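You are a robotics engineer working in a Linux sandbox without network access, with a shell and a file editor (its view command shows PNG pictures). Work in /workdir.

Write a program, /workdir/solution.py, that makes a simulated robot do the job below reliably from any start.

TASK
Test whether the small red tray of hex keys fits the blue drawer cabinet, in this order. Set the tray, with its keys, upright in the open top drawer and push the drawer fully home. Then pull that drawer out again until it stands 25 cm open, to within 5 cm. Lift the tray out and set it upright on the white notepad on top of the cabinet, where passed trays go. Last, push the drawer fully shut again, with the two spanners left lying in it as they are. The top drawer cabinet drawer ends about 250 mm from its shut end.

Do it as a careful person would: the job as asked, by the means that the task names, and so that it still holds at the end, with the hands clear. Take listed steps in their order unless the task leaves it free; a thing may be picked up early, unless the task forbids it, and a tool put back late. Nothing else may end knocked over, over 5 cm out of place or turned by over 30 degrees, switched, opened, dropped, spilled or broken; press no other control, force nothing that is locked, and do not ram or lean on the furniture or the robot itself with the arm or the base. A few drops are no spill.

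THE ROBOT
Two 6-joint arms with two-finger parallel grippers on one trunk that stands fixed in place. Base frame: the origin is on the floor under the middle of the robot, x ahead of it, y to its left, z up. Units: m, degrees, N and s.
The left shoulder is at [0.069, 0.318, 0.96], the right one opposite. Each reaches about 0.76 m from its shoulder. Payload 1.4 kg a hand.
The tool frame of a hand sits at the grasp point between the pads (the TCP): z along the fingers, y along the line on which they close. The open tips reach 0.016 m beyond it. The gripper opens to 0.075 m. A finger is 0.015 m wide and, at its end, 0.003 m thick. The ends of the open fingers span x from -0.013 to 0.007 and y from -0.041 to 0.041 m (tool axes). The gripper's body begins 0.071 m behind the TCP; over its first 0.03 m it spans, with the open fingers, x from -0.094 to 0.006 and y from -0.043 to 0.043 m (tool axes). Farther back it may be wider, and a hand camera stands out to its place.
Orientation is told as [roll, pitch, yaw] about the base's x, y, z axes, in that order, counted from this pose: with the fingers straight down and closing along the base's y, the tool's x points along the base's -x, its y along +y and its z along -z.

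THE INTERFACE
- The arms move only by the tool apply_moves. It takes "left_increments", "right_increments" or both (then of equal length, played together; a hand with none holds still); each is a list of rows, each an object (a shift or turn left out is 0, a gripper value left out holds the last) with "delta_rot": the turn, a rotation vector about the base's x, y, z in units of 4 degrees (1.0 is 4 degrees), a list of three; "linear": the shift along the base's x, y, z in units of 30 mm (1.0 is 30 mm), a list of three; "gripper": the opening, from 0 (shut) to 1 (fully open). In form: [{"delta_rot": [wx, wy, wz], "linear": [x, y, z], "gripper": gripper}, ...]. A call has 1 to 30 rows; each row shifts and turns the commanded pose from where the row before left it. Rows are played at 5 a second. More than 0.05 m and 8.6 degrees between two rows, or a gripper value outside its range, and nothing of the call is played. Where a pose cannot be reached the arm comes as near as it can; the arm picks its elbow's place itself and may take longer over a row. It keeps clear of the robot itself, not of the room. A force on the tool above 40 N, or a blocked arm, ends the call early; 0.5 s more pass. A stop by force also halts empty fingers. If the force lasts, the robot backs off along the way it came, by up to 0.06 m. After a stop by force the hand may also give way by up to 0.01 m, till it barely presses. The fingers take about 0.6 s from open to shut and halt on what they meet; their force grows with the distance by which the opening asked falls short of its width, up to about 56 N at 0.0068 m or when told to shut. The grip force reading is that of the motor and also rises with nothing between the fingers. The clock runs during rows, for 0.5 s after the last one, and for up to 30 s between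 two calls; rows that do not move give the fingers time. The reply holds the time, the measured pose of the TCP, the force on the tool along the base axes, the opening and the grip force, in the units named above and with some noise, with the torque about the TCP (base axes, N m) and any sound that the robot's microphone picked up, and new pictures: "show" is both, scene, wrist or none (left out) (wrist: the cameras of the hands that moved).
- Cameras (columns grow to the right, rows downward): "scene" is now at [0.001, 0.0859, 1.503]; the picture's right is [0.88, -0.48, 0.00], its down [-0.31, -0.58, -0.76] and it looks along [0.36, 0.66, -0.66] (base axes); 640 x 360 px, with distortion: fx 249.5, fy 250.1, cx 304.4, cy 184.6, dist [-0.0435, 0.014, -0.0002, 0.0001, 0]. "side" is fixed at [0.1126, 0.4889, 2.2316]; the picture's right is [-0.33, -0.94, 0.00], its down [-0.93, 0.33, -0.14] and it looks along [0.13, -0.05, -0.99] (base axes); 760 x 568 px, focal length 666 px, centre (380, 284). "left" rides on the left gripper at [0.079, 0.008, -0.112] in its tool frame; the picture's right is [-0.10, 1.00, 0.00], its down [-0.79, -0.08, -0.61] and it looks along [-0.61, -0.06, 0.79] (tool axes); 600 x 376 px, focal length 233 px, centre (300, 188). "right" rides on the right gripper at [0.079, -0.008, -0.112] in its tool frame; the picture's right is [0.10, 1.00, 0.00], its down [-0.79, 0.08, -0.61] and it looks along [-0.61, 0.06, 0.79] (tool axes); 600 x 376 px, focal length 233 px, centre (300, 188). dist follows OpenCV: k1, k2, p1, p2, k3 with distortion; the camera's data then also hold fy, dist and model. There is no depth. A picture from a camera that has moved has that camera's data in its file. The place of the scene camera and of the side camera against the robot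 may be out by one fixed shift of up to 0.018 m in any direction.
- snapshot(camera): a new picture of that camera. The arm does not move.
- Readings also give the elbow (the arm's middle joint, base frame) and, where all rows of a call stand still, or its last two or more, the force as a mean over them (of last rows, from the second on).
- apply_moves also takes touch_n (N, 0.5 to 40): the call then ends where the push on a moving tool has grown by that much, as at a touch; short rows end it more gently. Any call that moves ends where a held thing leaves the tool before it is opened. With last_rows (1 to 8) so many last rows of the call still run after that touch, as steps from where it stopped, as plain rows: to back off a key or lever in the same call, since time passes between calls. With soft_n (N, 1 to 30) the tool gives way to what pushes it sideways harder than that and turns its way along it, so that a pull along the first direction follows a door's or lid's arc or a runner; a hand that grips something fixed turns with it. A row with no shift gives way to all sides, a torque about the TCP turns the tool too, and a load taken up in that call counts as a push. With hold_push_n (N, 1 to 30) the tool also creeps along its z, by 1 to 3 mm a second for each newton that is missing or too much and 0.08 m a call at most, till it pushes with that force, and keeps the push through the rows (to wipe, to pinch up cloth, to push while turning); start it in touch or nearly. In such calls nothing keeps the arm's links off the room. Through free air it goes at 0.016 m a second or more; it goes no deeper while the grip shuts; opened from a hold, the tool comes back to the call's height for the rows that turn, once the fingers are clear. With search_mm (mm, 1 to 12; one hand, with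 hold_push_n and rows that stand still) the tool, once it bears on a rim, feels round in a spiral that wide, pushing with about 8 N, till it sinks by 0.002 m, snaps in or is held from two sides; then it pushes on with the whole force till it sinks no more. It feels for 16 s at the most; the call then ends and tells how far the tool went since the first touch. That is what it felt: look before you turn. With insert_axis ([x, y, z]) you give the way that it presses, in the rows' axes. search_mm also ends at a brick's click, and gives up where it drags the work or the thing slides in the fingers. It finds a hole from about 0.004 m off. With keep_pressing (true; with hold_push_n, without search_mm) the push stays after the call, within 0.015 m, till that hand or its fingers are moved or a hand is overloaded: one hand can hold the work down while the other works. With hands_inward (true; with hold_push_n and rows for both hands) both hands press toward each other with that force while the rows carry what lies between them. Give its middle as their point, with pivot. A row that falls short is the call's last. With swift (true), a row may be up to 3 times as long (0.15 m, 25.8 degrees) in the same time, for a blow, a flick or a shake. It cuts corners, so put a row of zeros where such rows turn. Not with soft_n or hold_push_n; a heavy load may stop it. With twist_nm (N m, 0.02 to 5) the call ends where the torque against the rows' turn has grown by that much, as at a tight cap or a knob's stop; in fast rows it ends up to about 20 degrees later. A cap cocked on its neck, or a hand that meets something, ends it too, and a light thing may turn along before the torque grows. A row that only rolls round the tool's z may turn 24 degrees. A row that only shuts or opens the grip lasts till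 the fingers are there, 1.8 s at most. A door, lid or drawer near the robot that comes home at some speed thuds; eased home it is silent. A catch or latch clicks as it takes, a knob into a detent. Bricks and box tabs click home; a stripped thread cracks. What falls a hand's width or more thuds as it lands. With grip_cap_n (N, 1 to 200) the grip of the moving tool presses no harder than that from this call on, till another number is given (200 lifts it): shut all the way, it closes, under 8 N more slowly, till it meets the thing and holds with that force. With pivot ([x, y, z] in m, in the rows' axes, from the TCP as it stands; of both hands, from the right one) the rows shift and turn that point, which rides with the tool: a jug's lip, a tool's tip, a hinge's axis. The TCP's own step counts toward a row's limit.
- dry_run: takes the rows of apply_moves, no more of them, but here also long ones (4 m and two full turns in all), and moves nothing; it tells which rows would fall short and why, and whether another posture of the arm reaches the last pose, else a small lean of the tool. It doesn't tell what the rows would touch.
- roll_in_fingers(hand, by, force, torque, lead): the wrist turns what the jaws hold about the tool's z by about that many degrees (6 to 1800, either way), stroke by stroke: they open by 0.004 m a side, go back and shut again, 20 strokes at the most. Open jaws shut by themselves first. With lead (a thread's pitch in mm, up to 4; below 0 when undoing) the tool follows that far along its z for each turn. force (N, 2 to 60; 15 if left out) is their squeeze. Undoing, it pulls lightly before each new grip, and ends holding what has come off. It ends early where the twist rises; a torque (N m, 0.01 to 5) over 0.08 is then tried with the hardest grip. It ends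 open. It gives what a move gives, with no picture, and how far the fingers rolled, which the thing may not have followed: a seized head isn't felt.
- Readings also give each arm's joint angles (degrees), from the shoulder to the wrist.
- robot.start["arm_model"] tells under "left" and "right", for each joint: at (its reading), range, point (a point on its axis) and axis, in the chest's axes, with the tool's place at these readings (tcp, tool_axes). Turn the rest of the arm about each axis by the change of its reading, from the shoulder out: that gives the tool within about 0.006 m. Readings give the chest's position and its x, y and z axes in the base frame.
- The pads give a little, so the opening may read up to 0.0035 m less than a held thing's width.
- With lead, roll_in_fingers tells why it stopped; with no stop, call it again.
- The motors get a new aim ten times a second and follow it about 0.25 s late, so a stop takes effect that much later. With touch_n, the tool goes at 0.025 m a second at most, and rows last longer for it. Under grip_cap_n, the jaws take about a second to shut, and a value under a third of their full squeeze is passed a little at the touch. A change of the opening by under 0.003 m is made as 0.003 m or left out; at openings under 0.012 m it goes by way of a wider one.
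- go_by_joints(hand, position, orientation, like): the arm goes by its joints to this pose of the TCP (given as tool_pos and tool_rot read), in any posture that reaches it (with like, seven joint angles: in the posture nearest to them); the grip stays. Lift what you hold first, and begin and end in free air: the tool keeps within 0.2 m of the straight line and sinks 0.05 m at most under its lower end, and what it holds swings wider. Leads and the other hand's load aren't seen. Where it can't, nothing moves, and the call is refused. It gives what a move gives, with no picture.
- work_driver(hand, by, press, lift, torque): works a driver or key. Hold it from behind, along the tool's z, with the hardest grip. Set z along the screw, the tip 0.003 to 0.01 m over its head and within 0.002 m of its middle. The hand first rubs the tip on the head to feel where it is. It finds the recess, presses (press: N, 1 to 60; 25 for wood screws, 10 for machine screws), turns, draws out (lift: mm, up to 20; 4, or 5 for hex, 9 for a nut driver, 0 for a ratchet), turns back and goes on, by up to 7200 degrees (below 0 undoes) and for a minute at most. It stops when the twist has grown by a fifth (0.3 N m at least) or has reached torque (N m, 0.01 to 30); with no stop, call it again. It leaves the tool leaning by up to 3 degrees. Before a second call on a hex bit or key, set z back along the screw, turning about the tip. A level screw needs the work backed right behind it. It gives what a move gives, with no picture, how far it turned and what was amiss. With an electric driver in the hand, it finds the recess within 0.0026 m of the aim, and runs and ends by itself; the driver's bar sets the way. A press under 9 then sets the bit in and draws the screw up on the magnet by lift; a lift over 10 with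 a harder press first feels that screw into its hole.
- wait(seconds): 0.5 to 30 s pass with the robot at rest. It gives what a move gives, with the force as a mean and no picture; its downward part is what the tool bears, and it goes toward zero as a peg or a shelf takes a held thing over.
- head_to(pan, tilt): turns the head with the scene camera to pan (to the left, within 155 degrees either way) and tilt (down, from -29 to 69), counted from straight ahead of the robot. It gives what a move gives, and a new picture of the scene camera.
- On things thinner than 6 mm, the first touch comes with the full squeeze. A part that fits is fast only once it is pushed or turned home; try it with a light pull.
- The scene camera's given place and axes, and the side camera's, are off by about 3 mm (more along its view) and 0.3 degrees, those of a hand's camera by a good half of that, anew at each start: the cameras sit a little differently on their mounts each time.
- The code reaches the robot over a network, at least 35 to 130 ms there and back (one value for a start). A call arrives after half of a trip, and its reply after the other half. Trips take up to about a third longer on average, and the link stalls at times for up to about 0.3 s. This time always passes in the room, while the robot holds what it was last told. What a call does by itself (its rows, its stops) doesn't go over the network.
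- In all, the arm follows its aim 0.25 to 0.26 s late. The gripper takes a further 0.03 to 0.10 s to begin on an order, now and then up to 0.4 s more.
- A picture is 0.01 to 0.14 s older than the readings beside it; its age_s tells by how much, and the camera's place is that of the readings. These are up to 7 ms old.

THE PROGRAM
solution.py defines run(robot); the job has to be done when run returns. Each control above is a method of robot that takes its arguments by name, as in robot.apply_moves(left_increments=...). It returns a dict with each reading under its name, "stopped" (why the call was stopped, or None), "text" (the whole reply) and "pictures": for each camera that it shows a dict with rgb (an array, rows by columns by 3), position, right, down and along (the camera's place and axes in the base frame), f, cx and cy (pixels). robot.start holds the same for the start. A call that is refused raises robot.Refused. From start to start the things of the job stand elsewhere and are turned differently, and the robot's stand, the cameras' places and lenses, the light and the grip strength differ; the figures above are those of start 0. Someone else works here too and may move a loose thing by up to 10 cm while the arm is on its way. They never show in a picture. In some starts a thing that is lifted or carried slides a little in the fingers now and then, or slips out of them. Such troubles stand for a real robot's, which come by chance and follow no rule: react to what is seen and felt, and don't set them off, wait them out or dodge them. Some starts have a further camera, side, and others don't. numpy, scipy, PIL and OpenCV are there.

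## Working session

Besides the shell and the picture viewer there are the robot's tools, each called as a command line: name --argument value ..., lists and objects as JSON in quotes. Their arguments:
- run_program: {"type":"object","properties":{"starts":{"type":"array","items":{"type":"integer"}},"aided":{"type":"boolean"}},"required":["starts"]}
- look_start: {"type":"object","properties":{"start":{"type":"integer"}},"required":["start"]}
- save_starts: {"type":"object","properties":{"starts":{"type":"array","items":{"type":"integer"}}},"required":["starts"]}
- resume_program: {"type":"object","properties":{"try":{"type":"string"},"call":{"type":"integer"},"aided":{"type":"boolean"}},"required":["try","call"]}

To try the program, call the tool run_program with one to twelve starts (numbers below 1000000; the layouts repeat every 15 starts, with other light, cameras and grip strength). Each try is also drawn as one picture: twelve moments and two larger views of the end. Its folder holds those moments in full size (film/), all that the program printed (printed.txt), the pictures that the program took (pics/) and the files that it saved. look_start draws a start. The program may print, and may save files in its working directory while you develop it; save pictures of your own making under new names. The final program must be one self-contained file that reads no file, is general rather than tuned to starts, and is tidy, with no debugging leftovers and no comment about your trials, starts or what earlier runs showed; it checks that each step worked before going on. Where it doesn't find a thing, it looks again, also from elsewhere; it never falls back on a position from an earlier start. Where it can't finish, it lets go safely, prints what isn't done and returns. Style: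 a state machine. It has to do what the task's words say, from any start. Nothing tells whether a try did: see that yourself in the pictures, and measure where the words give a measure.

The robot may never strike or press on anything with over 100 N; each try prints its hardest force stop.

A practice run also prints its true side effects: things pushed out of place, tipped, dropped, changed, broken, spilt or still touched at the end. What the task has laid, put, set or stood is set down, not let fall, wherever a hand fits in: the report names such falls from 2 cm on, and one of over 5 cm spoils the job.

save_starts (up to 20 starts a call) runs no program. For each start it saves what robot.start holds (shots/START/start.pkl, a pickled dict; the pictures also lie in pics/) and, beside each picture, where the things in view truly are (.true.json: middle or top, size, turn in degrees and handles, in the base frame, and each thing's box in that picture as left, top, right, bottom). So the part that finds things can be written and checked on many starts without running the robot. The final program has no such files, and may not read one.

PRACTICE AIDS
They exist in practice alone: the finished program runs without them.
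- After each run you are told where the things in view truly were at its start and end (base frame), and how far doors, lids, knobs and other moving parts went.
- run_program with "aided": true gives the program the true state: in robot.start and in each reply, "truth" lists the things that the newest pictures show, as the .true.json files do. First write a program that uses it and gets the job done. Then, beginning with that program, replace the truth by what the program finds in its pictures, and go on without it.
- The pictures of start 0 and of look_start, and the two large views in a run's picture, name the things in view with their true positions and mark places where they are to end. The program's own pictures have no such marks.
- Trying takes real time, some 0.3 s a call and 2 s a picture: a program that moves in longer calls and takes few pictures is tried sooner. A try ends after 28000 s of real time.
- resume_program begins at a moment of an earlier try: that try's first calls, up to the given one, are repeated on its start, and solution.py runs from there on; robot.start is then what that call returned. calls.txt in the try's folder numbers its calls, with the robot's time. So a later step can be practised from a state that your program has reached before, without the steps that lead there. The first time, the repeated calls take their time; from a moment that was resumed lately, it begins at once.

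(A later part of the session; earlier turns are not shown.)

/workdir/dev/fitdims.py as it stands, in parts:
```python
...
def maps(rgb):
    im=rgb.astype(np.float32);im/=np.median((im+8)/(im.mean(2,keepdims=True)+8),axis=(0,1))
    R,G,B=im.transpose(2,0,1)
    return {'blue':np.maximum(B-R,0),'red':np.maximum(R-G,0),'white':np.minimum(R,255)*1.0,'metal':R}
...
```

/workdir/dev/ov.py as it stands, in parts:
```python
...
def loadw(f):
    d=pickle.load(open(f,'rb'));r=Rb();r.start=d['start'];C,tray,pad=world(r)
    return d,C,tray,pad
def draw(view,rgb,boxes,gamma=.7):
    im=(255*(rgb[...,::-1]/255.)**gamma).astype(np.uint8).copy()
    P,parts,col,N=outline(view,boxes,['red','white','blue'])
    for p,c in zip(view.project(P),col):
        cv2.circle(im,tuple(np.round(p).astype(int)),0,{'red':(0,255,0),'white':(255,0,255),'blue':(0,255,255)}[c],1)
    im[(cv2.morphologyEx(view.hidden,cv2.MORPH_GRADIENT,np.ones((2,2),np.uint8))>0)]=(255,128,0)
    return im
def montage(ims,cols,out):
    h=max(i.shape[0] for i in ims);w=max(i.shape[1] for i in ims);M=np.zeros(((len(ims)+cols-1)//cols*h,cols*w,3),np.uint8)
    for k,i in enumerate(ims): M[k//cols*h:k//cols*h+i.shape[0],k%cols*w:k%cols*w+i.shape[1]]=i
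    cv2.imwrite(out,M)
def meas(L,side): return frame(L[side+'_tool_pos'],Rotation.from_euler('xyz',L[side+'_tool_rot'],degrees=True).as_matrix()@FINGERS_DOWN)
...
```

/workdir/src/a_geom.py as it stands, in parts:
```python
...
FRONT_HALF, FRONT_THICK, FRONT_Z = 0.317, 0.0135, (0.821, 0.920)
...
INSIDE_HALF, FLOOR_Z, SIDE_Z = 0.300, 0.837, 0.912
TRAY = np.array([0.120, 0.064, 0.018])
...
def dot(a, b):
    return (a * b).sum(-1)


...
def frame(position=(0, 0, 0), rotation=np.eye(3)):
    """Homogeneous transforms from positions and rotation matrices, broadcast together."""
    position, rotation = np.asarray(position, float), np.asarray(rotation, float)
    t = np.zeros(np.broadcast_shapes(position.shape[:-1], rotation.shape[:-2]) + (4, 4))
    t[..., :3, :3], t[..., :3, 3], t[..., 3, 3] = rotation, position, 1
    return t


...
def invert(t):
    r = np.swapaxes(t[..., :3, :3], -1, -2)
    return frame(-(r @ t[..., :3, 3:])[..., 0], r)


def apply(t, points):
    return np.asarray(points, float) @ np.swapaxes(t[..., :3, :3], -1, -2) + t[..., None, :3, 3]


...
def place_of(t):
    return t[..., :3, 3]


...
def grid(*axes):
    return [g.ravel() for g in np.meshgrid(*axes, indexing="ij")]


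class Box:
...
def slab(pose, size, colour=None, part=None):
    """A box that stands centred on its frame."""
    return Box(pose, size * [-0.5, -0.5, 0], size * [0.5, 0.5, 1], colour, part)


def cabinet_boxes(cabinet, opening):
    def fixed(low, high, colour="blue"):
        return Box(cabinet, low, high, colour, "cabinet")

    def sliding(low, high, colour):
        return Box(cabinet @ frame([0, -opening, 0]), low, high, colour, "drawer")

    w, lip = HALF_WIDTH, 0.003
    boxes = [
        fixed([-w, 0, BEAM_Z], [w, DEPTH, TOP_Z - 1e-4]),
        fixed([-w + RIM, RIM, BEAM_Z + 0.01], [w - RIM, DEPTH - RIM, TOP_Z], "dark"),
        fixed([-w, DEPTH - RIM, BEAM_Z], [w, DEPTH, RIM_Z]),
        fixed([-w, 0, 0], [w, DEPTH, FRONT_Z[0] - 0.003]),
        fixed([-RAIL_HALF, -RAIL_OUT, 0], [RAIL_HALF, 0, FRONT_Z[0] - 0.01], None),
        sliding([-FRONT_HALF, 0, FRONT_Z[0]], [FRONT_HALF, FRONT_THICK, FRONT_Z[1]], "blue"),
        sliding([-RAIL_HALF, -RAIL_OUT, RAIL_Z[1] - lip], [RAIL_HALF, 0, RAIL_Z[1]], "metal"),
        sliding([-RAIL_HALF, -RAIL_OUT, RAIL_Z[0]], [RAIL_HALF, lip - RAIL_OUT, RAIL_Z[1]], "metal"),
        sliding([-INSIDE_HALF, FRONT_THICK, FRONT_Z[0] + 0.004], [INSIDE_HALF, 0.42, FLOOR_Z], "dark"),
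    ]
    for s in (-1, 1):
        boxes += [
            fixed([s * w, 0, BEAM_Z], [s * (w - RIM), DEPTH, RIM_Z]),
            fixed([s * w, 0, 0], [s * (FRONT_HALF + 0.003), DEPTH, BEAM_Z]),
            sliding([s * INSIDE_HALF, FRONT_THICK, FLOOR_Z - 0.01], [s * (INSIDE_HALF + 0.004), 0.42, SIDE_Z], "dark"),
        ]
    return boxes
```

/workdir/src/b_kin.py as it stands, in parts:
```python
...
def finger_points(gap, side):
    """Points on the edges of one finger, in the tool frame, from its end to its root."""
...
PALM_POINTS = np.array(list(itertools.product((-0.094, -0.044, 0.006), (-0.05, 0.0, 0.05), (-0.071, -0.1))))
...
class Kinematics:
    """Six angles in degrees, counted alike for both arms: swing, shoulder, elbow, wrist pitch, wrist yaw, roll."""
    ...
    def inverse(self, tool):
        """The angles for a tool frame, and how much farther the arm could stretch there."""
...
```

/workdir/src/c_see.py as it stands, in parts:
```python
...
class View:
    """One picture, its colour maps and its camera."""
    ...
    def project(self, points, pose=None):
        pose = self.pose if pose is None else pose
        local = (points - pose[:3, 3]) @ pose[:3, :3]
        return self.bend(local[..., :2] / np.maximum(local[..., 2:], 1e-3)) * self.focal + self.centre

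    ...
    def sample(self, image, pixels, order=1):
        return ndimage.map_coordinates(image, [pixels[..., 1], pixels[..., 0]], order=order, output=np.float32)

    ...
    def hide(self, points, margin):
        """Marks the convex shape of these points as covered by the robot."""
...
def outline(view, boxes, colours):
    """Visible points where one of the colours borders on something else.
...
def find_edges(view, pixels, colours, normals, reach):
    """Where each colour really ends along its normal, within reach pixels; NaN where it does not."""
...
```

View /workdir/dev/z.png

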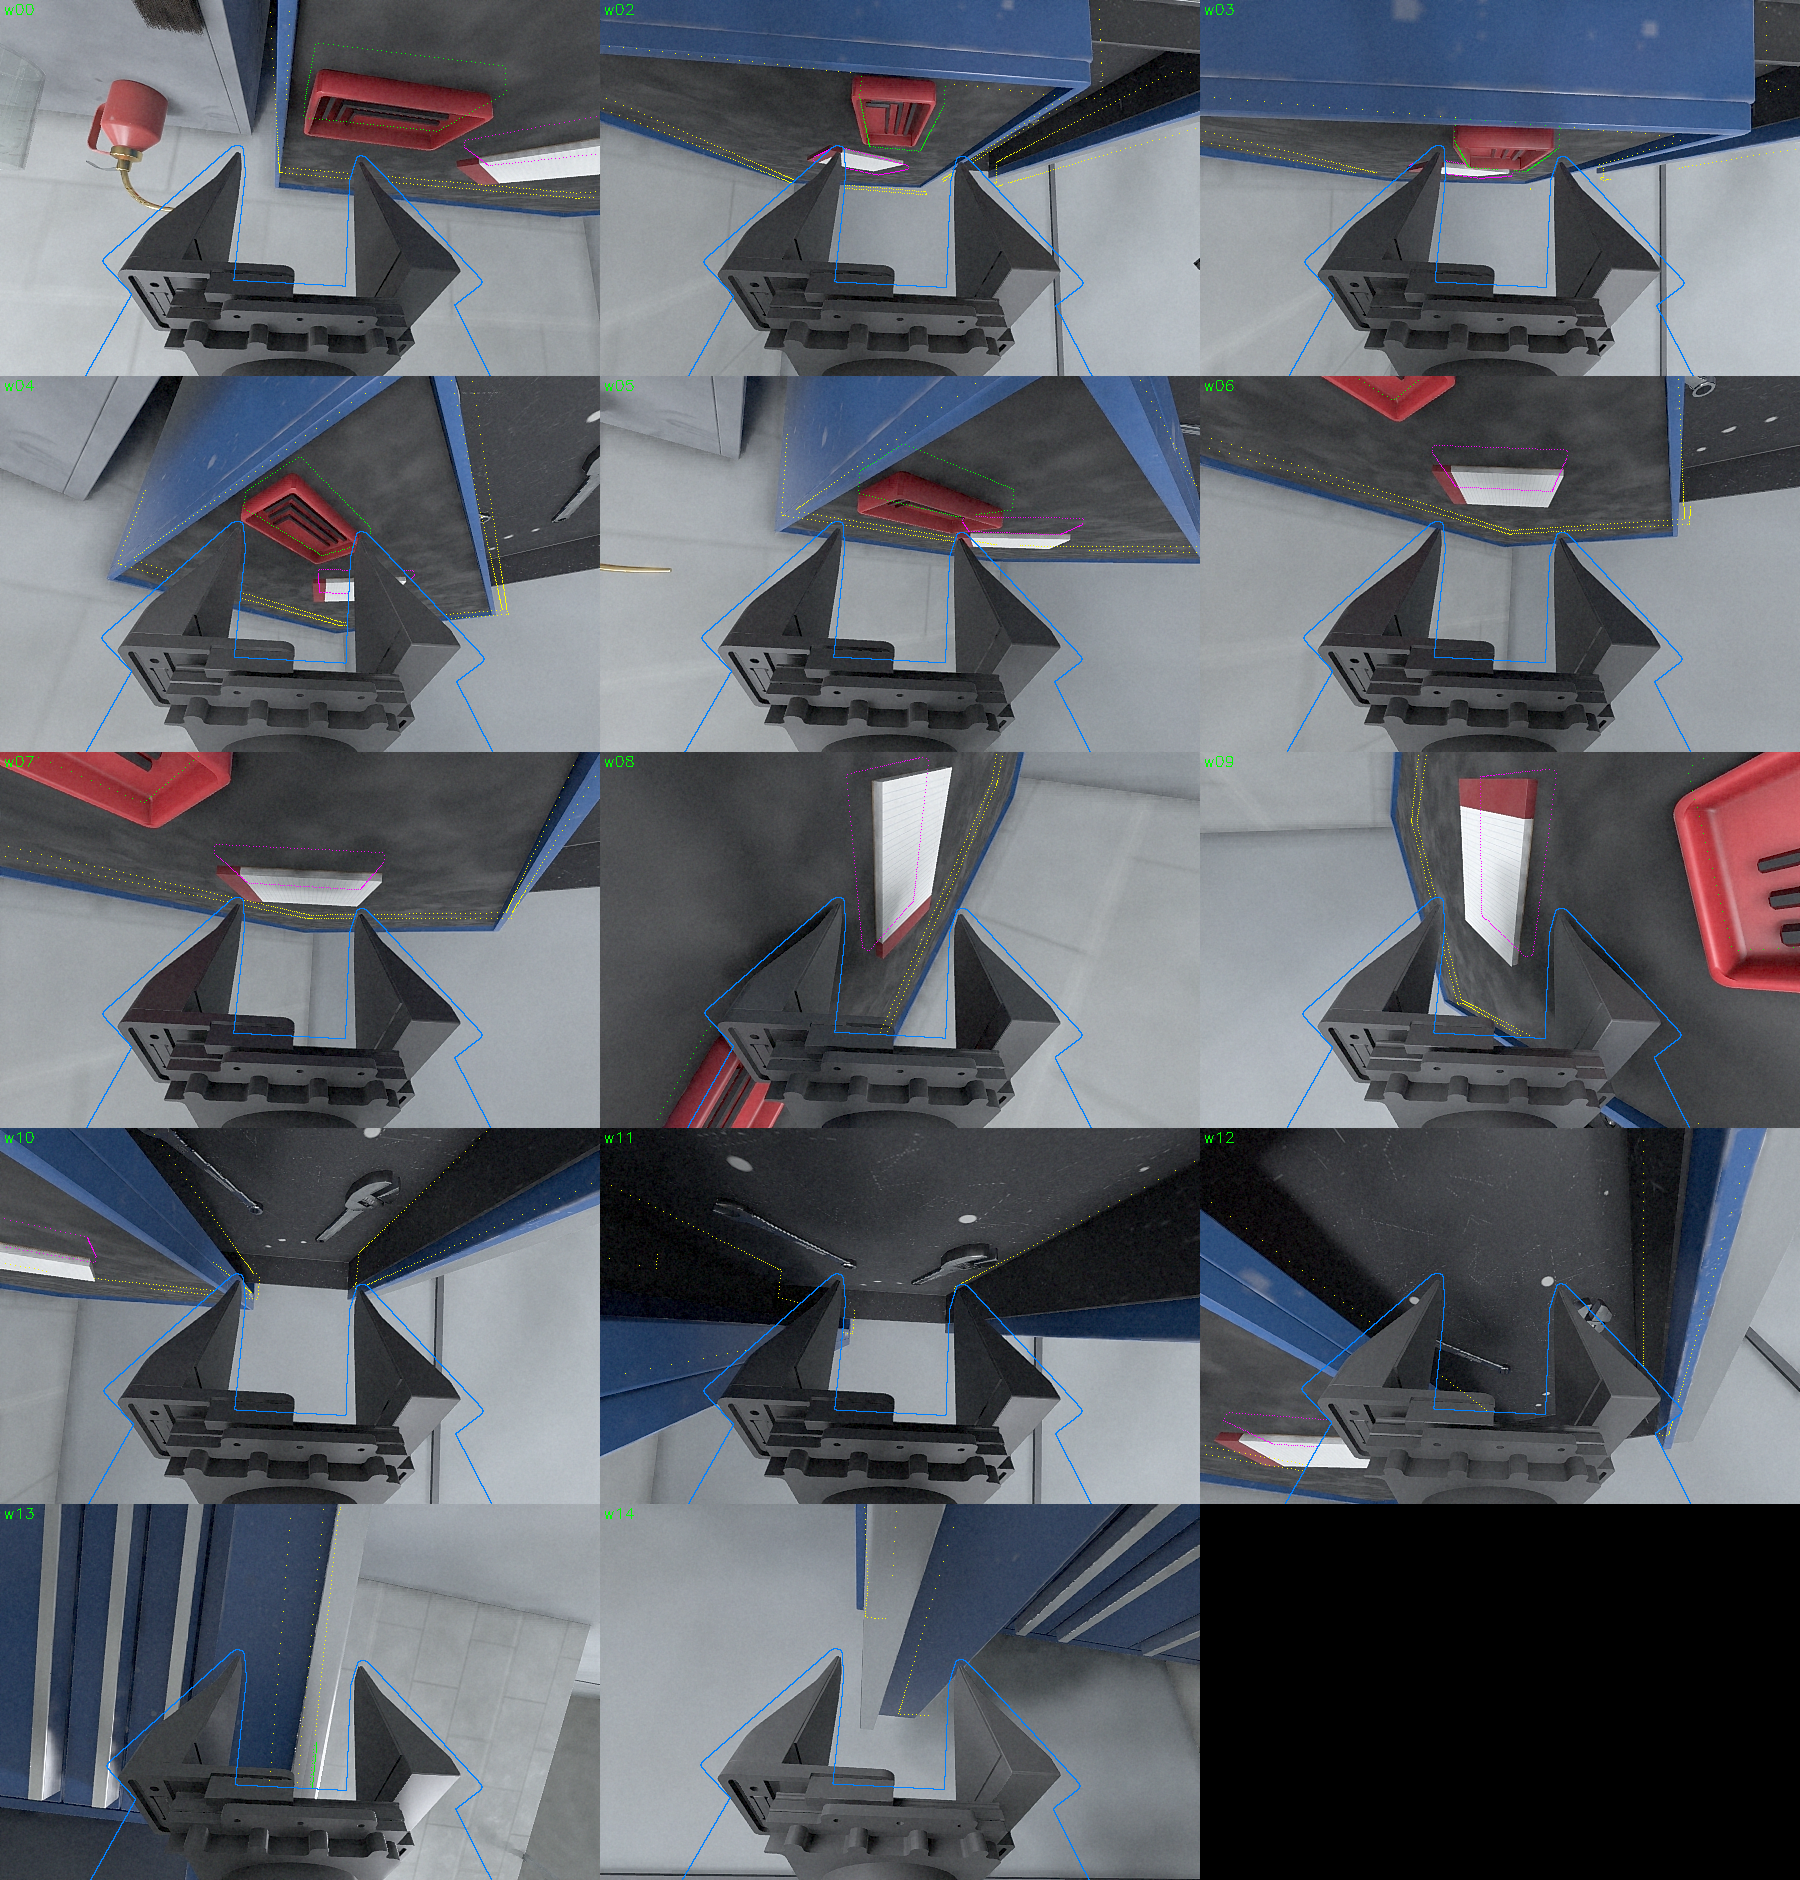

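```bash
cd /workdir; python3 - <<'E'
s=open('src/a_geom.py').read()
s=s.replace("""        sliding([-INSIDE_HALF, FRONT_THICK, FRONT_Z[0] + 0.004], [INSIDE_HALF, 0.42, FLOOR_Z], "dark"),
""","""        sliding([-INSIDE_HALF, FRONT_THICK, FRONT_Z[0] + 0.004], [INSIDE_HALF, 0.42, FLOOR_Z], "dark"),
        sliding([-INSIDE_HALF, FRONT_THICK, FLOOR_Z], [INSIDE_HALF, FRONT_THICK + 0.004, SIDE_Z], "dark"),
""")
open('src/a_geom.py','w').write(s)
E
cat > dev/fit1.py <<'E'
exec(open('/workdir/dev/ov.py').read().split("if __name__")[0])
from scipy.optimize import least_squares
np.set_printoptions(precision=1,suppress=True,linewidth=200)
def padboxes(pad): return [Box(pad,[-.0525,-.074,0],[.0525,.052,.008],'white','pad'),Box(pad,[-.0525,.052,0],[.0525,.074,.008],'red','pad')]
def coarse(v,boxes,R=40):
    P,parts,col,N=outline(v,boxes,['red','white','blue']);px=v.project(P)
    sx,sy=grid(np.arange(-R,R+1,2),np.arange(-R,R+1,2));S=np.c_[sx,sy];sc=np.zeros(len(S))
    for c in set(col):
        m=cv2.GaussianBlur(v.maps[c],(0,0),3);gy,gx=np.gradient(m);k=col==c
        Q=px[k][::2,None]+S[None]
        f=-(v.sample(gx,Q,0)*N[k][::2,:1]+v.sample(gy,Q,0)*N[k][::2,1:])
        sc+=np.clip(f/(10 if c=='white' else 3),-.5,1).sum(0)
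    return S[sc.argmax()]
def fitw(f):
    d,C,tray,pad=loadw(f);v=View(d['pic']);T=meas(d['last'],d['side']);g=d['last'][d['side']+'_finger_gap']
    for s in(1,-1): v.hide(apply(T,finger_points(g,s)),3)
    v.hide(apply(T,PALM_POINTS),3)
    boxes=cabinet_boxes(C,.25)+[slab(tray,TRAY,'red','tray')]+padboxes(pad)
    p0=v.pose.copy();mount=invert(T)@p0
    pose=lambda x:frame(place_of(T)+x[:3],Rotation.from_rotvec(x[3:]).as_matrix()@T[:3,:3])@mount
    S=coarse(v,boxes);piv=place_of(p0)
    w=p0[:3,:3]@[S[1]/233,-S[0]/233,0]
    x=np.r_[np.cross(w,place_of(T)-piv),w];pr=np.array([.01]*3+[.06]*3)
    for L in(14,10,7,5,3,3,2):
        v.pose=pose(x);P,parts,col,N=outline(v,boxes,['red','white','blue']);Q=find_edges(v,v.project(P),col,N,L);ok=np.isfinite(Q[:,0])
        wt=np.where(parts[ok]=='tray',.3,1)
        r=least_squares(lambda x:np.r_[wt*dot(v.project(P[ok],pose(x))-Q[ok],N[ok])/max(.5,L/4),x/pr],x,loss='cauchy',x_scale=pr);x=r.x
    v.pose=pose(x);res=dot(v.project(P[ok])-Q[ok],N[ok])
    return d,v,boxes,T,v.pose@invert(mount),x,(abs(res)<1).sum()/len(P)
if __name__=='__main__':
  out=[]
  for run in sys.argv[1:]:
    ims=[]
    for f in sorted(glob.glob(run+'/w*.pkl')):
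        d,v,boxes,T,Tt,x,inl=fitw(f);k=Kinematics(d['start'],d['side'])
        q=k.inverse(T)[0];dq=k.inverse(Tt)[0]-q
        print(f[-14:-4],'in %.2f'%inl,'dp',x[:3]*1000,'dw',np.degrees(x[3:]),'q',q.round(),'dq',dq,'lag',q-k.inverse(d['aim'])[0])
        out.append((run,f,T,Tt,inl,d['side'],d['aim']))
        ims.append(draw(v,d['pic']['rgb'],boxes))
    if run==sys.argv[1]: montage(ims[:15],3,'/workdir/dev/z.png')
  pickle.dump(out,open('/workdir/dev/fits.pkl','wb'))
E
time python3 dev/fit1.py runs/005_start1 runs/005_start3 runs/005_start0
```

```text
start1/w00 in 0.96 dp [ -3.2   1.2 -10.2] dw [1.8 3.3 1.6] q [-6. 19. 76. 48. 26. 29.] dq [-0.7  1.8 -1.7  3.  -2.5 -1. ] lag [-0.2 -0.7  0.6  0.3 -0.5 -0.4]
start1/w02 in 0.64 dp [ 8.3  7.9 -6.8] dw [3.  0.5 0.3] q [-27.  38.  44.  80. -42. -65.] dq [ 0.5  2.5 -2.1  0.4 -2.3  1.4] lag [ 0.2 -0.7  0.4 -0.2  0.6  0.2]
start1/w03 in 0.60 dp [-0.3 -2.1 -1.8] dw [3.6 1.2 1.8] q [-25.  35.  61.  62. -45. -60.] dq [-1.2  4.7 -7.1  7.  -3.5 -2.8] lag [-0.4  0.7 -0.1  0.1  0.4 -0.1]
start1/w04 in 0.89 dp [-2.7  0.  -5.5] dw [2.4 2.4 1.4] q [-13.  27.  58.  66.  -6. -11.] dq [-0.9  2.7 -3.6  3.9 -2.7 -1.3] lag [-0.2  0.6  0.6 -0.4 -0.1 -0.3]
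start1/w05 in 0.84 dp [ -4.    2.7 -11.4] dw [1.1 3.1 1.9] q [-10.   4. 104.  18.   4.   3.] dq [-0.5  1.2 -0.9  2.8 -2.2 -1. ] lag [-0.2  0.7 -0.8  1.  -0.3 -0.4]
start1/w06 in 0.94 dp [ -2.3  -5.2 -11.8] dw [0.5 3.  1.9] q [ 3. 30. 54. 45. -0.  0.] dq [-1.2  2.  -2.3  3.3 -2.7 -1.6] lag [-0.3 -0.6  0.1 -0.2 -0.   0.2]
start1/w07 in 0.91 dp [  2.   -5.7 -14.1] dw [0.4 3.  1.9] q [ 3. 40. 52. 36. -0.  0.] dq [-1.2  3.7 -5.   4.3 -2.7 -1.5] lag [-0.3 -0.7  0.4  0.1 -0.   0. ]
start1/w08 in 0.98 dp [ -0.9   1.2 -13.3] dw [0.1 3.3 1.9] q [-2. 33. 82.  3. -4. 87.] dq [-0.4  1.9 -2.6  4.1 -1.9 -1.2] lag [ 0.   0.3 -0.4 -0.3  0.5 -0.4]
start1/w09 in 0.89 dp [  5.   -6.8 -14.1] dw [-0.2  3.4  1.9] q [  8.  32.  83.   3.   4. -87.] dq [-1.5  2.2 -3.2  4.3 -3.1 -1.4] lag [-0.3 -0.6  0.5 -0.4 -0.3  0.4]
start1/w10 in 0.72 dp [ -5.6  -5.9 -15.4] dw [-1.3  1.8  1.3] q [ 16.  16.  91.  25. -21. -20.] dq [-0.6  0.5  1.4  0.9 -0.9 -2. ] lag [ 0.1 -0.4 -0.6 -0.4  0.8 -0. ]
start1/w11 in 0.43 dp [-8.5 -0.1 -5.8] dw [0.1 2.6 0.2] q [ 17.  21. 103.   8. -21. -19.] dq [ 0.   0.1  0.1  2.1 -0.7  0.5] lag [-0.1 -1.1  0.3  0.1  0.4 -0.1]
start1/w12 in 0.70 dp [-13.7 -18.2  -8.7] dw [0.5 2.8 0.5] q [23. 43. 50. 76.  1.  8.] dq [-2.  -3.5  8.  -2.1 -1.9 -2.2] lag [-0.3 -0.8  0.6 -0.4 -0.2 -0.4]
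start1/w13 in 0.16 dp [  -0.3 -384.2   43.1] dw [-2.6  4.3 20.6] q [ 66.  54.  96. -48.  80. 103.] dq [-67.7 -45.9  70.9 -31.1 -87.8 -15.8] lag [-0.1 -0.8  0.2  0.7  0.1  0.9]
start1/w14 in 0.86 dp [ 13.7 -14.  -17.2] dw [-4.6  1.4  2.9] q [ 67.  70.  61. -30.  82. -78.] dq [-1.8 -0.4  7.2 -9.6 -4.5 -7.7] lag [-0.2 -1.   1.8 -3.  -0.1 -1.6]
start3/w00 in 0.94 dp [-5.6 -0.1 -3.2] dw [-1.8  3.5  1.5] q [-2. 15. 80. 49. 28. 33.] dq [ 0.5  1.  -1.3  2.6  1.  -2.3] lag [-0.4 -0.4 -0.2  0.8 -0.5 -0.3]
start3/w02 in 0.81 dp [ 8.7  5.7 -8.3] dw [-1.4  0.2  1.8] q [-24.  28.  60.  72. -41. -61.] dq [ 1.6  1.6 -0.9 -0.5  1.2 -0.9] lag [ 0.3 -0.6  0.7 -0.6  0.6  0.8]
start3/w03 in 0.63 dp [ 3.4 -0.  -4. ] dw [-0.5  0.8  0.7] q [-22.  28.  73.  55. -44. -57.] dq [ 0.4  1.8 -2.2  1.6  0.6 -0.8] lag [-0.2  0.8 -0.2  0.1  0.5 -0.1]
start3/w04 in 0.88 dp [-2.7  1.  -5.6] dw [-1.9  1.8  1.8] q [-9. 22. 67. 63. -5. -8.] dq [ 0.8  0.7 -0.2  1.2  1.4 -1.9] lag [-0.2  0.6  0.6 -0.4 -0.3 -0.3]
start3/w05 in 0.68 dp [-7.5  3.9 -7.9] dw [-2.6  2.6  0.9] q [ -6.  -0. 109.  18.   8.   5.] dq [ 1.4 -0.2  0.7  1.5  2.1 -1.9] lag [-0.   0.8 -0.6  0.5  0.  -0.3]
start3/w06 in 0.95 dp [-2.5 -2.7 -6. ] dw [-2.8  2.1  0.8] q [ 0. 30. 55. 44.  0.  0.] dq [ 0.3  1.3 -1.9  2.6  1.4 -2.4] lag [-0.2 -0.9  0.8 -0.7  0.2  0.3]
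start3/w07 in 0.93 dp [-0.9 -3.6 -7.3] dw [-2.7  2.1  0.9] q [ 0. 40. 52. 37.  0.  0.] dq [ 0.2  2.  -3.   3.1  1.2 -2.6] lag [-0.2 -0.6  0.1  0.8  0.3  0.3]
start3/w08 in 0.98 dp [  0.1   3.4 -14.3] dw [-2.9  2.3  0.3] q [-5. 33. 82.  4. -4. 87.] dq [ 0.9  1.2 -1.1  2.1  2.  -2.4] lag [ 0.1  0.6 -0.7  0.6  0.7 -0.6]
start3/w09 in 0.79 dp [ 3.7  1.8 -6.2] dw [-3.   2.1 -0.2] q [  6.  32.  83.   3.   4. -87.] dq [ 0.7  2.1 -3.1  3.3  2.1 -2. ] lag [-0.2 -0.9  0.5 -0.3 -0.6  0.4]
start3/w10 in 0.73 dp [-9.2 -5.6 -3.5] dw [-2.5  0.5  0.7] q [  6.  14.  94.  28. -28. -28.] dq [ 0.  -1.2  1.2  1.9  1.3 -2.4] lag [-0.  -0.6 -0.4 -0.5  0.6 -0.3]
start3/w11 in 0.36 dp [-12.6   5.9  -7.9] dw [-0.8  1.7 -1.1] q [  7.  19. 105.  12. -28. -27.] dq [ 1.5 -1.2  2.6 -0.4  2.2  1.8] lag [-0.  -0.8 -0.4  0.5  0.1 -0.4]
start3/w12 in 0.64 dp [1.4 6.5 1. ] dw [-2.2  1.7  0.7] q [15. 36. 62. 71. -0. -0.] dq [ 1.4  3.8 -6.5  4.9  1.8  0.5] lag [-0.1 -0.7  0.5 -0.4 -0.2 -0.1]
start3/w13 in 0.02 dp [ -0.5  -0.9 157.7] dw [-0.2  1.3 -1.5] q [ 61.  46. 115. -62.  76.  99.] dq [  0.3 -23.6  -9.8  40.4   1.5   6.3] lag [-0.  -1.2 -0.5  2.1  0.   1.1]
start3/w14 in 0.85 dp [  2.3 -16.8 -10.1] dw [-4.9  0.7  1.2] q [ 64.  57.  89. -46.  78. -79.] dq [-1.1  0.4  5.7 -9.6 -2.1 -8.6] lag [-0.2 -1.2  0.5  0.4 -0.3  0.7]
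start0/w00 in 0.95 dp [-6.4 -3.3 -5.1] dw [ 1.1  1.7 -0.6] q [39. 25. 69. 42. -4. -4.] dq [-0.4 -1.4  3.  -1.  -1.3  1.5] lag [ 0.3 -0.4  0.3  0.6  0.3  0.3]
start0/w05 in 0.72 dp [-11.4  -9.   -4.7] dw [ 0.9  2.1 -0.4] q [ 30.  21.  83.  32. -35. -29.] dq [-0.8 -2.5  4.5 -1.4 -1.6  1.2] lag [ 0.   0.4  0.3 -0.2  0.3  0.4]
start0/w06 in 0.92 dp [ -6.   -3.4 -11. ] dw [-0.2  2.  -0.3] q [68. 30. 54. 45. -1. -0.] dq [ 0.  -1.6  4.5 -2.  -0.9  1.6] lag [-0.2 -0.7  0.   0.3 -0.5 -0.3]
start0/w07 in 0.98 dp [ -4.9  -4.3 -12. ] dw [-0.3  2.1 -0.1] q [68. 39. 53. 36. -0. -0.] dq [-0.2 -1.4  4.4 -2.  -1.2  1.3] lag [-0.1 -1.1  0.9  0.4 -0.1 -0. ]
start0/w10 in 0.70 dp [ -6.4 -12.2 -10.1] dw [ 0.7  0.6 -1.9] q [ 47.  26.  73.  78. -50. -87.] dq [-0.9 -4.6  9.3 -6.  -0.8  1.7] lag [ 0.1 -0.7  0.  -0.7  0.3  0.6]
start0/w11 in 0.44 dp [ 7.9 -9.  -5.9] dw [-3.2  4.  -1.1] q [ 48.  27.  89.  59. -50. -85.] dq [-2.   4.2 -4.8  6.7 -0.7 -1.3] lag [-0.4 -0.7  0.  -0.2  0.3 -0. ]
start0/w12 in 0.61 dp [17.1 20.7  8.5] dw [-7.3  5.3 -1. ] q [ 59.  23.  84.  67.  -7. -46.] dq [ -0.9  17.  -27.5  19.4  -0.7   0.1] lag [-0.2  0.5  0.6 -0.5 -0.1 -0.1]
real	0m13.265s
user	0m13.290s
sys	0m0.127s
```

```bash
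cd /workdir; ls; ls src dev runs shots; cat src/a_geom.py src/b_kin.py
```

```text
dev
pics
runs
shots
solution.py
src
start0
dev:
common.py
e1.py
e2.py
e3.py
explib.py
fit1.py
fitdims.py
fits.pkl
kin.py
m1.png
m2.png
m3.png
mont.py
ov.py
reach.py
summ.py
summ2.py
z.png

runs:
003_start1
004_start1
005_start0
005_start1
005_start3

shots:
0
1
10
11
12
14
15
16
17
18
19
2
20
21
22
23
24
25
26
27
29
3
4
5
6
7
8
9

src:
a_geom.py
b_kin.py
c_see.py
import itertools

import cv2
import numpy as np
from scipy import ndimage, signal
from scipy.spatial.transform import Rotation

# ---------------------------------------------------------------------------------------------
# Sizes in metres. Cabinet frame: origin on the floor under the middle of the cabinet's front,
# x to the right along the front, y into the cabinet, z up.
# ---------------------------------------------------------------------------------------------
TOP_Z, RIM_Z, BEAM_Z = 0.960, 0.970, 0.925
HALF_WIDTH, DEPTH, RIM = 0.340, 0.460, 0.0085
FRONT_HALF, FRONT_THICK, FRONT_Z = 0.317, 0.0135, (0.821, 0.920)
RAIL_HALF, RAIL_OUT, RAIL_Z = 0.292, 0.034, (0.895, 0.918)
INSIDE_HALF, FLOOR_Z, SIDE_Z = 0.300, 0.837, 0.912
TRAY = np.array([0.120, 0.064, 0.018])
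PAD = np.array([0.105, 0.148, 0.008])
TEST_OPENING = 0.25

UP = np.array([0.0, 0.0, 1.0])
FINGERS_DOWN = np.diag([-1.0, 1.0, -1.0])
MAX_GAP = 0.075
TIP = 0.016


class Trouble(Exception):
    """A step cannot be carried out as things stand."""


def unit(v):
    return v / np.maximum(np.linalg.norm(v, axis=-1, keepdims=True), 1e-12)


def dot(a, b):
    return (a * b).sum(-1)


def wrap(angle, period=360.0):
    return (angle + period / 2) % period - period / 2


def turn(axis, degrees):
    """Rotation matrices about a coordinate axis; degrees may be an array."""
    a = np.radians(np.asarray(degrees, float))
    i, j = (axis + 1) % 3, (axis + 2) % 3
    m = np.zeros(a.shape + (3, 3))
    m[..., axis, axis] = 1
    m[..., i, i] = m[..., j, j] = np.cos(a)
    m[..., j, i], m[..., i, j] = np.sin(a), -np.sin(a)
    return m


def frame(position=(0, 0, 0), rotation=np.eye(3)):
    """Homogeneous transforms from positions and rotation matrices, broadcast together."""
    position, rotation = np.asarray(position, float), np.asarray(rotation, float)
    t = np.zeros(np.broadcast_shapes(position.shape[:-1], rotation.shape[:-2]) + (4, 4))
    t[..., :3, :3], t[..., :3, 3], t[..., 3, 3] = rotation, position, 1
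    return t


def flat(x, y, z, yaw):
    """A level frame."""
    return frame(np.stack(np.broadcast_arrays(x, y, z), -1), turn(2, yaw))


def invert(t):
    r = np.swapaxes(t[..., :3, :3], -1, -2)
    return frame(-(r @ t[..., :3, 3:])[..., 0], r)


def apply(t, points):
    return np.asarray(points, float) @ np.swapaxes(t[..., :3, :3], -1, -2) + t[..., None, :3, 3]


def shifted(t, shift):
    return frame(t[..., :3, 3] + shift, t[..., :3, :3])


def place_of(t):
    return t[..., :3, 3]


def yaw_of(t):
    return np.degrees(np.arctan2(t[..., 1, 0], t[..., 0, 0]))


def bearing(v):
    return np.degrees(np.arctan2(v[..., 1], v[..., 0]))


def rotation_between(a, b):
    """The rotation vector, in degrees and base axes, that turns frame a into frame b."""
    return Rotation.from_matrix(b[..., :3, :3] @ np.swapaxes(a[..., :3, :3], -1, -2)).as_rotvec(degrees=True)


def blend(a, b, fractions):
    """Frames along the straight way from a to b."""
    f = np.asarray(fractions, float)[:, None]
    return frame(place_of(a) + f * (place_of(b) - place_of(a)),
                 Rotation.from_rotvec(f * rotation_between(a, b), degrees=True).as_matrix() @ a[:3, :3])


def hand_axes(heading, lean, roll=0.0):
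    """Fingers leaning from straight down toward a heading, then rolled about themselves."""
    return turn(2, heading) @ turn(1, -np.asarray(lean, float)) @ FINGERS_DOWN @ turn(2, roll)


def grid(*axes):
    return [g.ravel() for g in np.meshgrid(*axes, indexing="ij")]


class Box:
    def __init__(self, pose, low, high, colour=None, part=None):
        self.pose, self.colour, self.part = pose, colour, part
        self.low, self.high = np.minimum(low, high).astype(float), np.maximum(low, high).astype(float)

    def distance(self, points):
        local = (points - self.pose[:3, 3]) @ self.pose[:3, :3]
        d = np.maximum(self.low - local, local - self.high)
        return np.linalg.norm(np.maximum(d, 0), axis=-1) + np.minimum(d.max(-1), 0)

    def hit(self, origin, rays):
        """The distance along each ray to the box, infinite where it is missed."""
        start = (origin - self.pose[:3, 3]) @ self.pose[:3, :3]
        d = rays @ self.pose[:3, :3]
        d = np.where(np.abs(d) < 1e-9, 1e-9, d)
        a, b = (self.low - start) / d, (self.high - start) / d
        near, far = np.minimum(a, b).max(-1), np.maximum(a, b).min(-1)
        return np.where((near < far) & (near > 0), near, np.inf)


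def slab(pose, size, colour=None, part=None):
    """A box that stands centred on its frame."""
    return Box(pose, size * [-0.5, -0.5, 0], size * [0.5, 0.5, 1], colour, part)


def cabinet_boxes(cabinet, opening):
    def fixed(low, high, colour="blue"):
        return Box(cabinet, low, high, colour, "cabinet")

    def sliding(low, high, colour):
        return Box(cabinet @ frame([0, -opening, 0]), low, high, colour, "drawer")

    w, lip = HALF_WIDTH, 0.003
    boxes = [
        fixed([-w, 0, BEAM_Z], [w, DEPTH, TOP_Z - 1e-4]),
        fixed([-w + RIM, RIM, BEAM_Z + 0.01], [w - RIM, DEPTH - RIM, TOP_Z], "dark"),
        fixed([-w, DEPTH - RIM, BEAM_Z], [w, DEPTH, RIM_Z]),
        fixed([-w, 0, 0], [w, DEPTH, FRONT_Z[0] - 0.003]),
        fixed([-RAIL_HALF, -RAIL_OUT, 0], [RAIL_HALF, 0, FRONT_Z[0] - 0.01], None),
        sliding([-FRONT_HALF, 0, FRONT_Z[0]], [FRONT_HALF, FRONT_THICK, FRONT_Z[1]], "blue"),
        sliding([-RAIL_HALF, -RAIL_OUT, RAIL_Z[1] - lip], [RAIL_HALF, 0, RAIL_Z[1]], "metal"),
        sliding([-RAIL_HALF, -RAIL_OUT, RAIL_Z[0]], [RAIL_HALF, lip - RAIL_OUT, RAIL_Z[1]], "metal"),
        sliding([-INSIDE_HALF, FRONT_THICK, FRONT_Z[0] + 0.004], [INSIDE_HALF, 0.42, FLOOR_Z], "dark"),
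        sliding([-INSIDE_HALF, FRONT_THICK, FLOOR_Z], [INSIDE_HALF, FRONT_THICK + 0.004, SIDE_Z], "dark"),
    ]
    for s in (-1, 1):
        boxes += [
            fixed([s * w, 0, BEAM_Z], [s * (w - RIM), DEPTH, RIM_Z]),
            fixed([s * w, 0, 0], [s * (FRONT_HALF + 0.003), DEPTH, BEAM_Z]),
            sliding([s * INSIDE_HALF, FRONT_THICK, FLOOR_Z - 0.01], [s * (INSIDE_HALF + 0.004), 0.42, SIDE_Z], "dark"),
        ]
    return boxes


# ---------------------------------------------------------------------------------------------
# The arms: kinematics and the room that they take up
# ---------------------------------------------------------------------------------------------
UPPER_ARM, FOREARM, FOREARM_BEND, HAND_LINK = 0.264, 0.25224, 13.76, 0.074
WRIST_TO_TCP = np.array([0.044, 0.0, 0.1663])
TRUNK = [Box(np.eye(4), [-0.07, -0.41, 0.0], [0.17, 0.41, 0.90]),
         Box(np.eye(4), [-0.07, -0.04, 0.0], [0.01, 0.04, 1.6]),
         Box(np.eye(4), [-0.12, -0.13, 1.42], [0.12, 0.13, 1.7])]


def finger_points(gap, side):
    """Points on the edges of one finger, in the tool frame, from its end to its root."""
    points = []
    for f in (0.0, 0.15, 0.3, 0.5, 0.75, 1.0):
        z = TIP - 0.082 * f
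        points += [[0.007, side * gap / 2, z], [0.007, side * (gap / 2 + 0.003 + 0.024 * f), z],
                   [-0.011 - 0.08 * f, side * gap / 2, z], [-0.011 - 0.08 * f, side * (gap / 2 + 0.003 + 0.01 * f), z]]
    return np.array(points)


PALM_POINTS = np.array(list(itertools.product((-0.094, -0.044, 0.006), (-0.05, 0.0, 0.05), (-0.071, -0.1))))
HAND_BALLS = np.array([[0.086, 0.009, -0.1215, 0.0145], [0.086, -0.009, -0.1215, 0.0145], [0.05, 0, -0.1215, 0.008],
                       [0.015, 0, -0.1215, 0.008], [-0.088, 0, -0.108, 0.018], [-0.044, 0, -0.12, 0.032],
                       [-0.044, 0, -0.15, 0.032], [-0.044, 0, -0.18, 0.034]])


class Kinematics:
    """Six angles in degrees, counted alike for both arms: swing, shoulder, elbow, wrist pitch, wrist yaw, roll."""

    def __init__(self, start, side):
        model = start["arm_model"][side]
        self.joints = [i for i, (low, high) in enumerate(model["range"]) if high > low]
        self.signs = np.array([-1, 1, 1, 1, -1, -1] if side == "left" else [1] * 6)
        self.limits = np.sort([self.angles(ends) for ends in np.transpose(model["range"])], axis=0)
        swing, shoulder = np.add(model["point"][:2], start["chest position"])
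        self.base = np.array([swing[0], swing[1], shoulder[2]])
        self.offset = np.linalg.norm((shoulder - swing)[:2])

    def angles(self, reading):
        return (np.asarray(reading, float)[self.joints] - [0, 0, 0, 0, 90, 0]) * self.signs

    def chain(self, q):
        """The tool's frame, the shoulder, elbow and wrist, and the wrist's outer motor."""
        swing, shoulder, elbow, pitch, yaw, roll = np.moveaxis(np.radians(q)[..., None], -2, 0)
        out = np.cos(swing) * [1, 0, 0] + np.sin(swing) * [0, 1, 0]

        def along(angle):
            return np.sin(angle) * out + np.cos(angle) * UP

        joints = [self.base + self.offset * out]
        joints.append(joints[0] + UPPER_ARM * along(shoulder))
        joints.append(joints[1] + FOREARM * along(shoulder + elbow - np.radians(FOREARM_BEND)))
        link, axis = along(shoulder + elbow + pitch), along(shoulder + elbow + pitch + np.pi / 2)
        z = np.cos(yaw) * link - np.sin(yaw) * np.cross(UP, out)
        x = np.cos(roll) * axis + np.sin(roll) * np.cross(z, axis)
        axes = np.stack([x, np.cross(z, x), z], -1)
        centre = joints[2] + HAND_LINK * link
        return frame(centre + axes @ WRIST_TO_TCP, axes), joints, centre - 0.06 * axis - 0.015 * link

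    def forward(self, q):
        return self.chain(q)[0]

    def inverse(self, tool):
        """The angles for a tool frame, and how much farther the arm could stretch there."""
        centre = place_of(tool) - tool[..., :3, :3] @ WRIST_TO_TCP - self.base
        out = unit(centre * [1, 1, 0])
        x, z = tool[..., :3, 0], tool[..., :3, 2]
        link = wrap(np.arctan2(dot(z, out), z[..., 2]) - 0.75 * np.pi, 2 * np.pi) + 0.75 * np.pi
        axis = np.cos(link)[..., None] * out - np.sin(link)[..., None] * UP
        r = dot(centre, out) - self.offset - HAND_LINK * np.sin(link)
        h = centre[..., 2] - HAND_LINK * np.cos(link)
        bend = np.arccos(np.clip((r * r + h * h - UPPER_ARM ** 2 - FOREARM ** 2) / (2 * UPPER_ARM * FOREARM), -1, 1))
        shoulder = np.arctan2(r, h) - np.arctan2(FOREARM * np.sin(bend), UPPER_ARM + FOREARM * np.cos(bend))
        elbow = bend + np.radians(FOREARM_BEND)
        q = np.stack([np.arctan2(out[..., 1], out[..., 0]), shoulder, elbow, link - shoulder - elbow,
                      -np.arcsin(np.clip(dot(z, np.cross(UP, out)), -1, 1)),
                      np.arctan2(dot(x, np.cross(z, axis)), dot(x, axis))], -1)
        return np.degrees(q), UPPER_ARM + FOREARM - np.hypot(r, h)

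    def ease(self, tool):
        """How far a tool frame lies within reach: in metres of stretch, a degree of joint range counting 2 mm."""
        q, stretch = self.inverse(tool)
        return np.minimum(stretch, 0.002 * np.minimum(q - self.limits[0], self.limits[1] - q).min(-1))

    def balls(self, q, gap, fingers=1.0):
        """Centres and radii that cover the arm; fingers below 1 leaves out that much of their ends."""
        tool, (shoulder, elbow, wrist), motor = self.chain(q)
        skip = int(round(24 * (1 - fingers)))
        corners = np.vstack([finger_points(gap, 1)[skip:], finger_points(gap, -1)[skip:], PALM_POINTS])
        links = [motor] + [elbow + f * (wrist - elbow) for f in np.linspace(0, 1, 6)]
        links += [elbow + f * (shoulder - elbow) for f in (0.2, 0.4, 0.6)]
        centres = np.concatenate([apply(tool, np.vstack([corners, HAND_BALLS[:, :3]])), np.stack(links, -2)], -2)
        return centres, np.concatenate([np.zeros(len(corners)), HAND_BALLS[:, 3], np.full(len(links), 0.042)])

    def clearance(self, q, boxes, gap=MAX_GAP, fingers=1.0):
        centres, radii = self.balls(q, gap, fingers)
        return np.min([(box.distance(centres) - radii).min(-1) for box in boxes], axis=0)
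```

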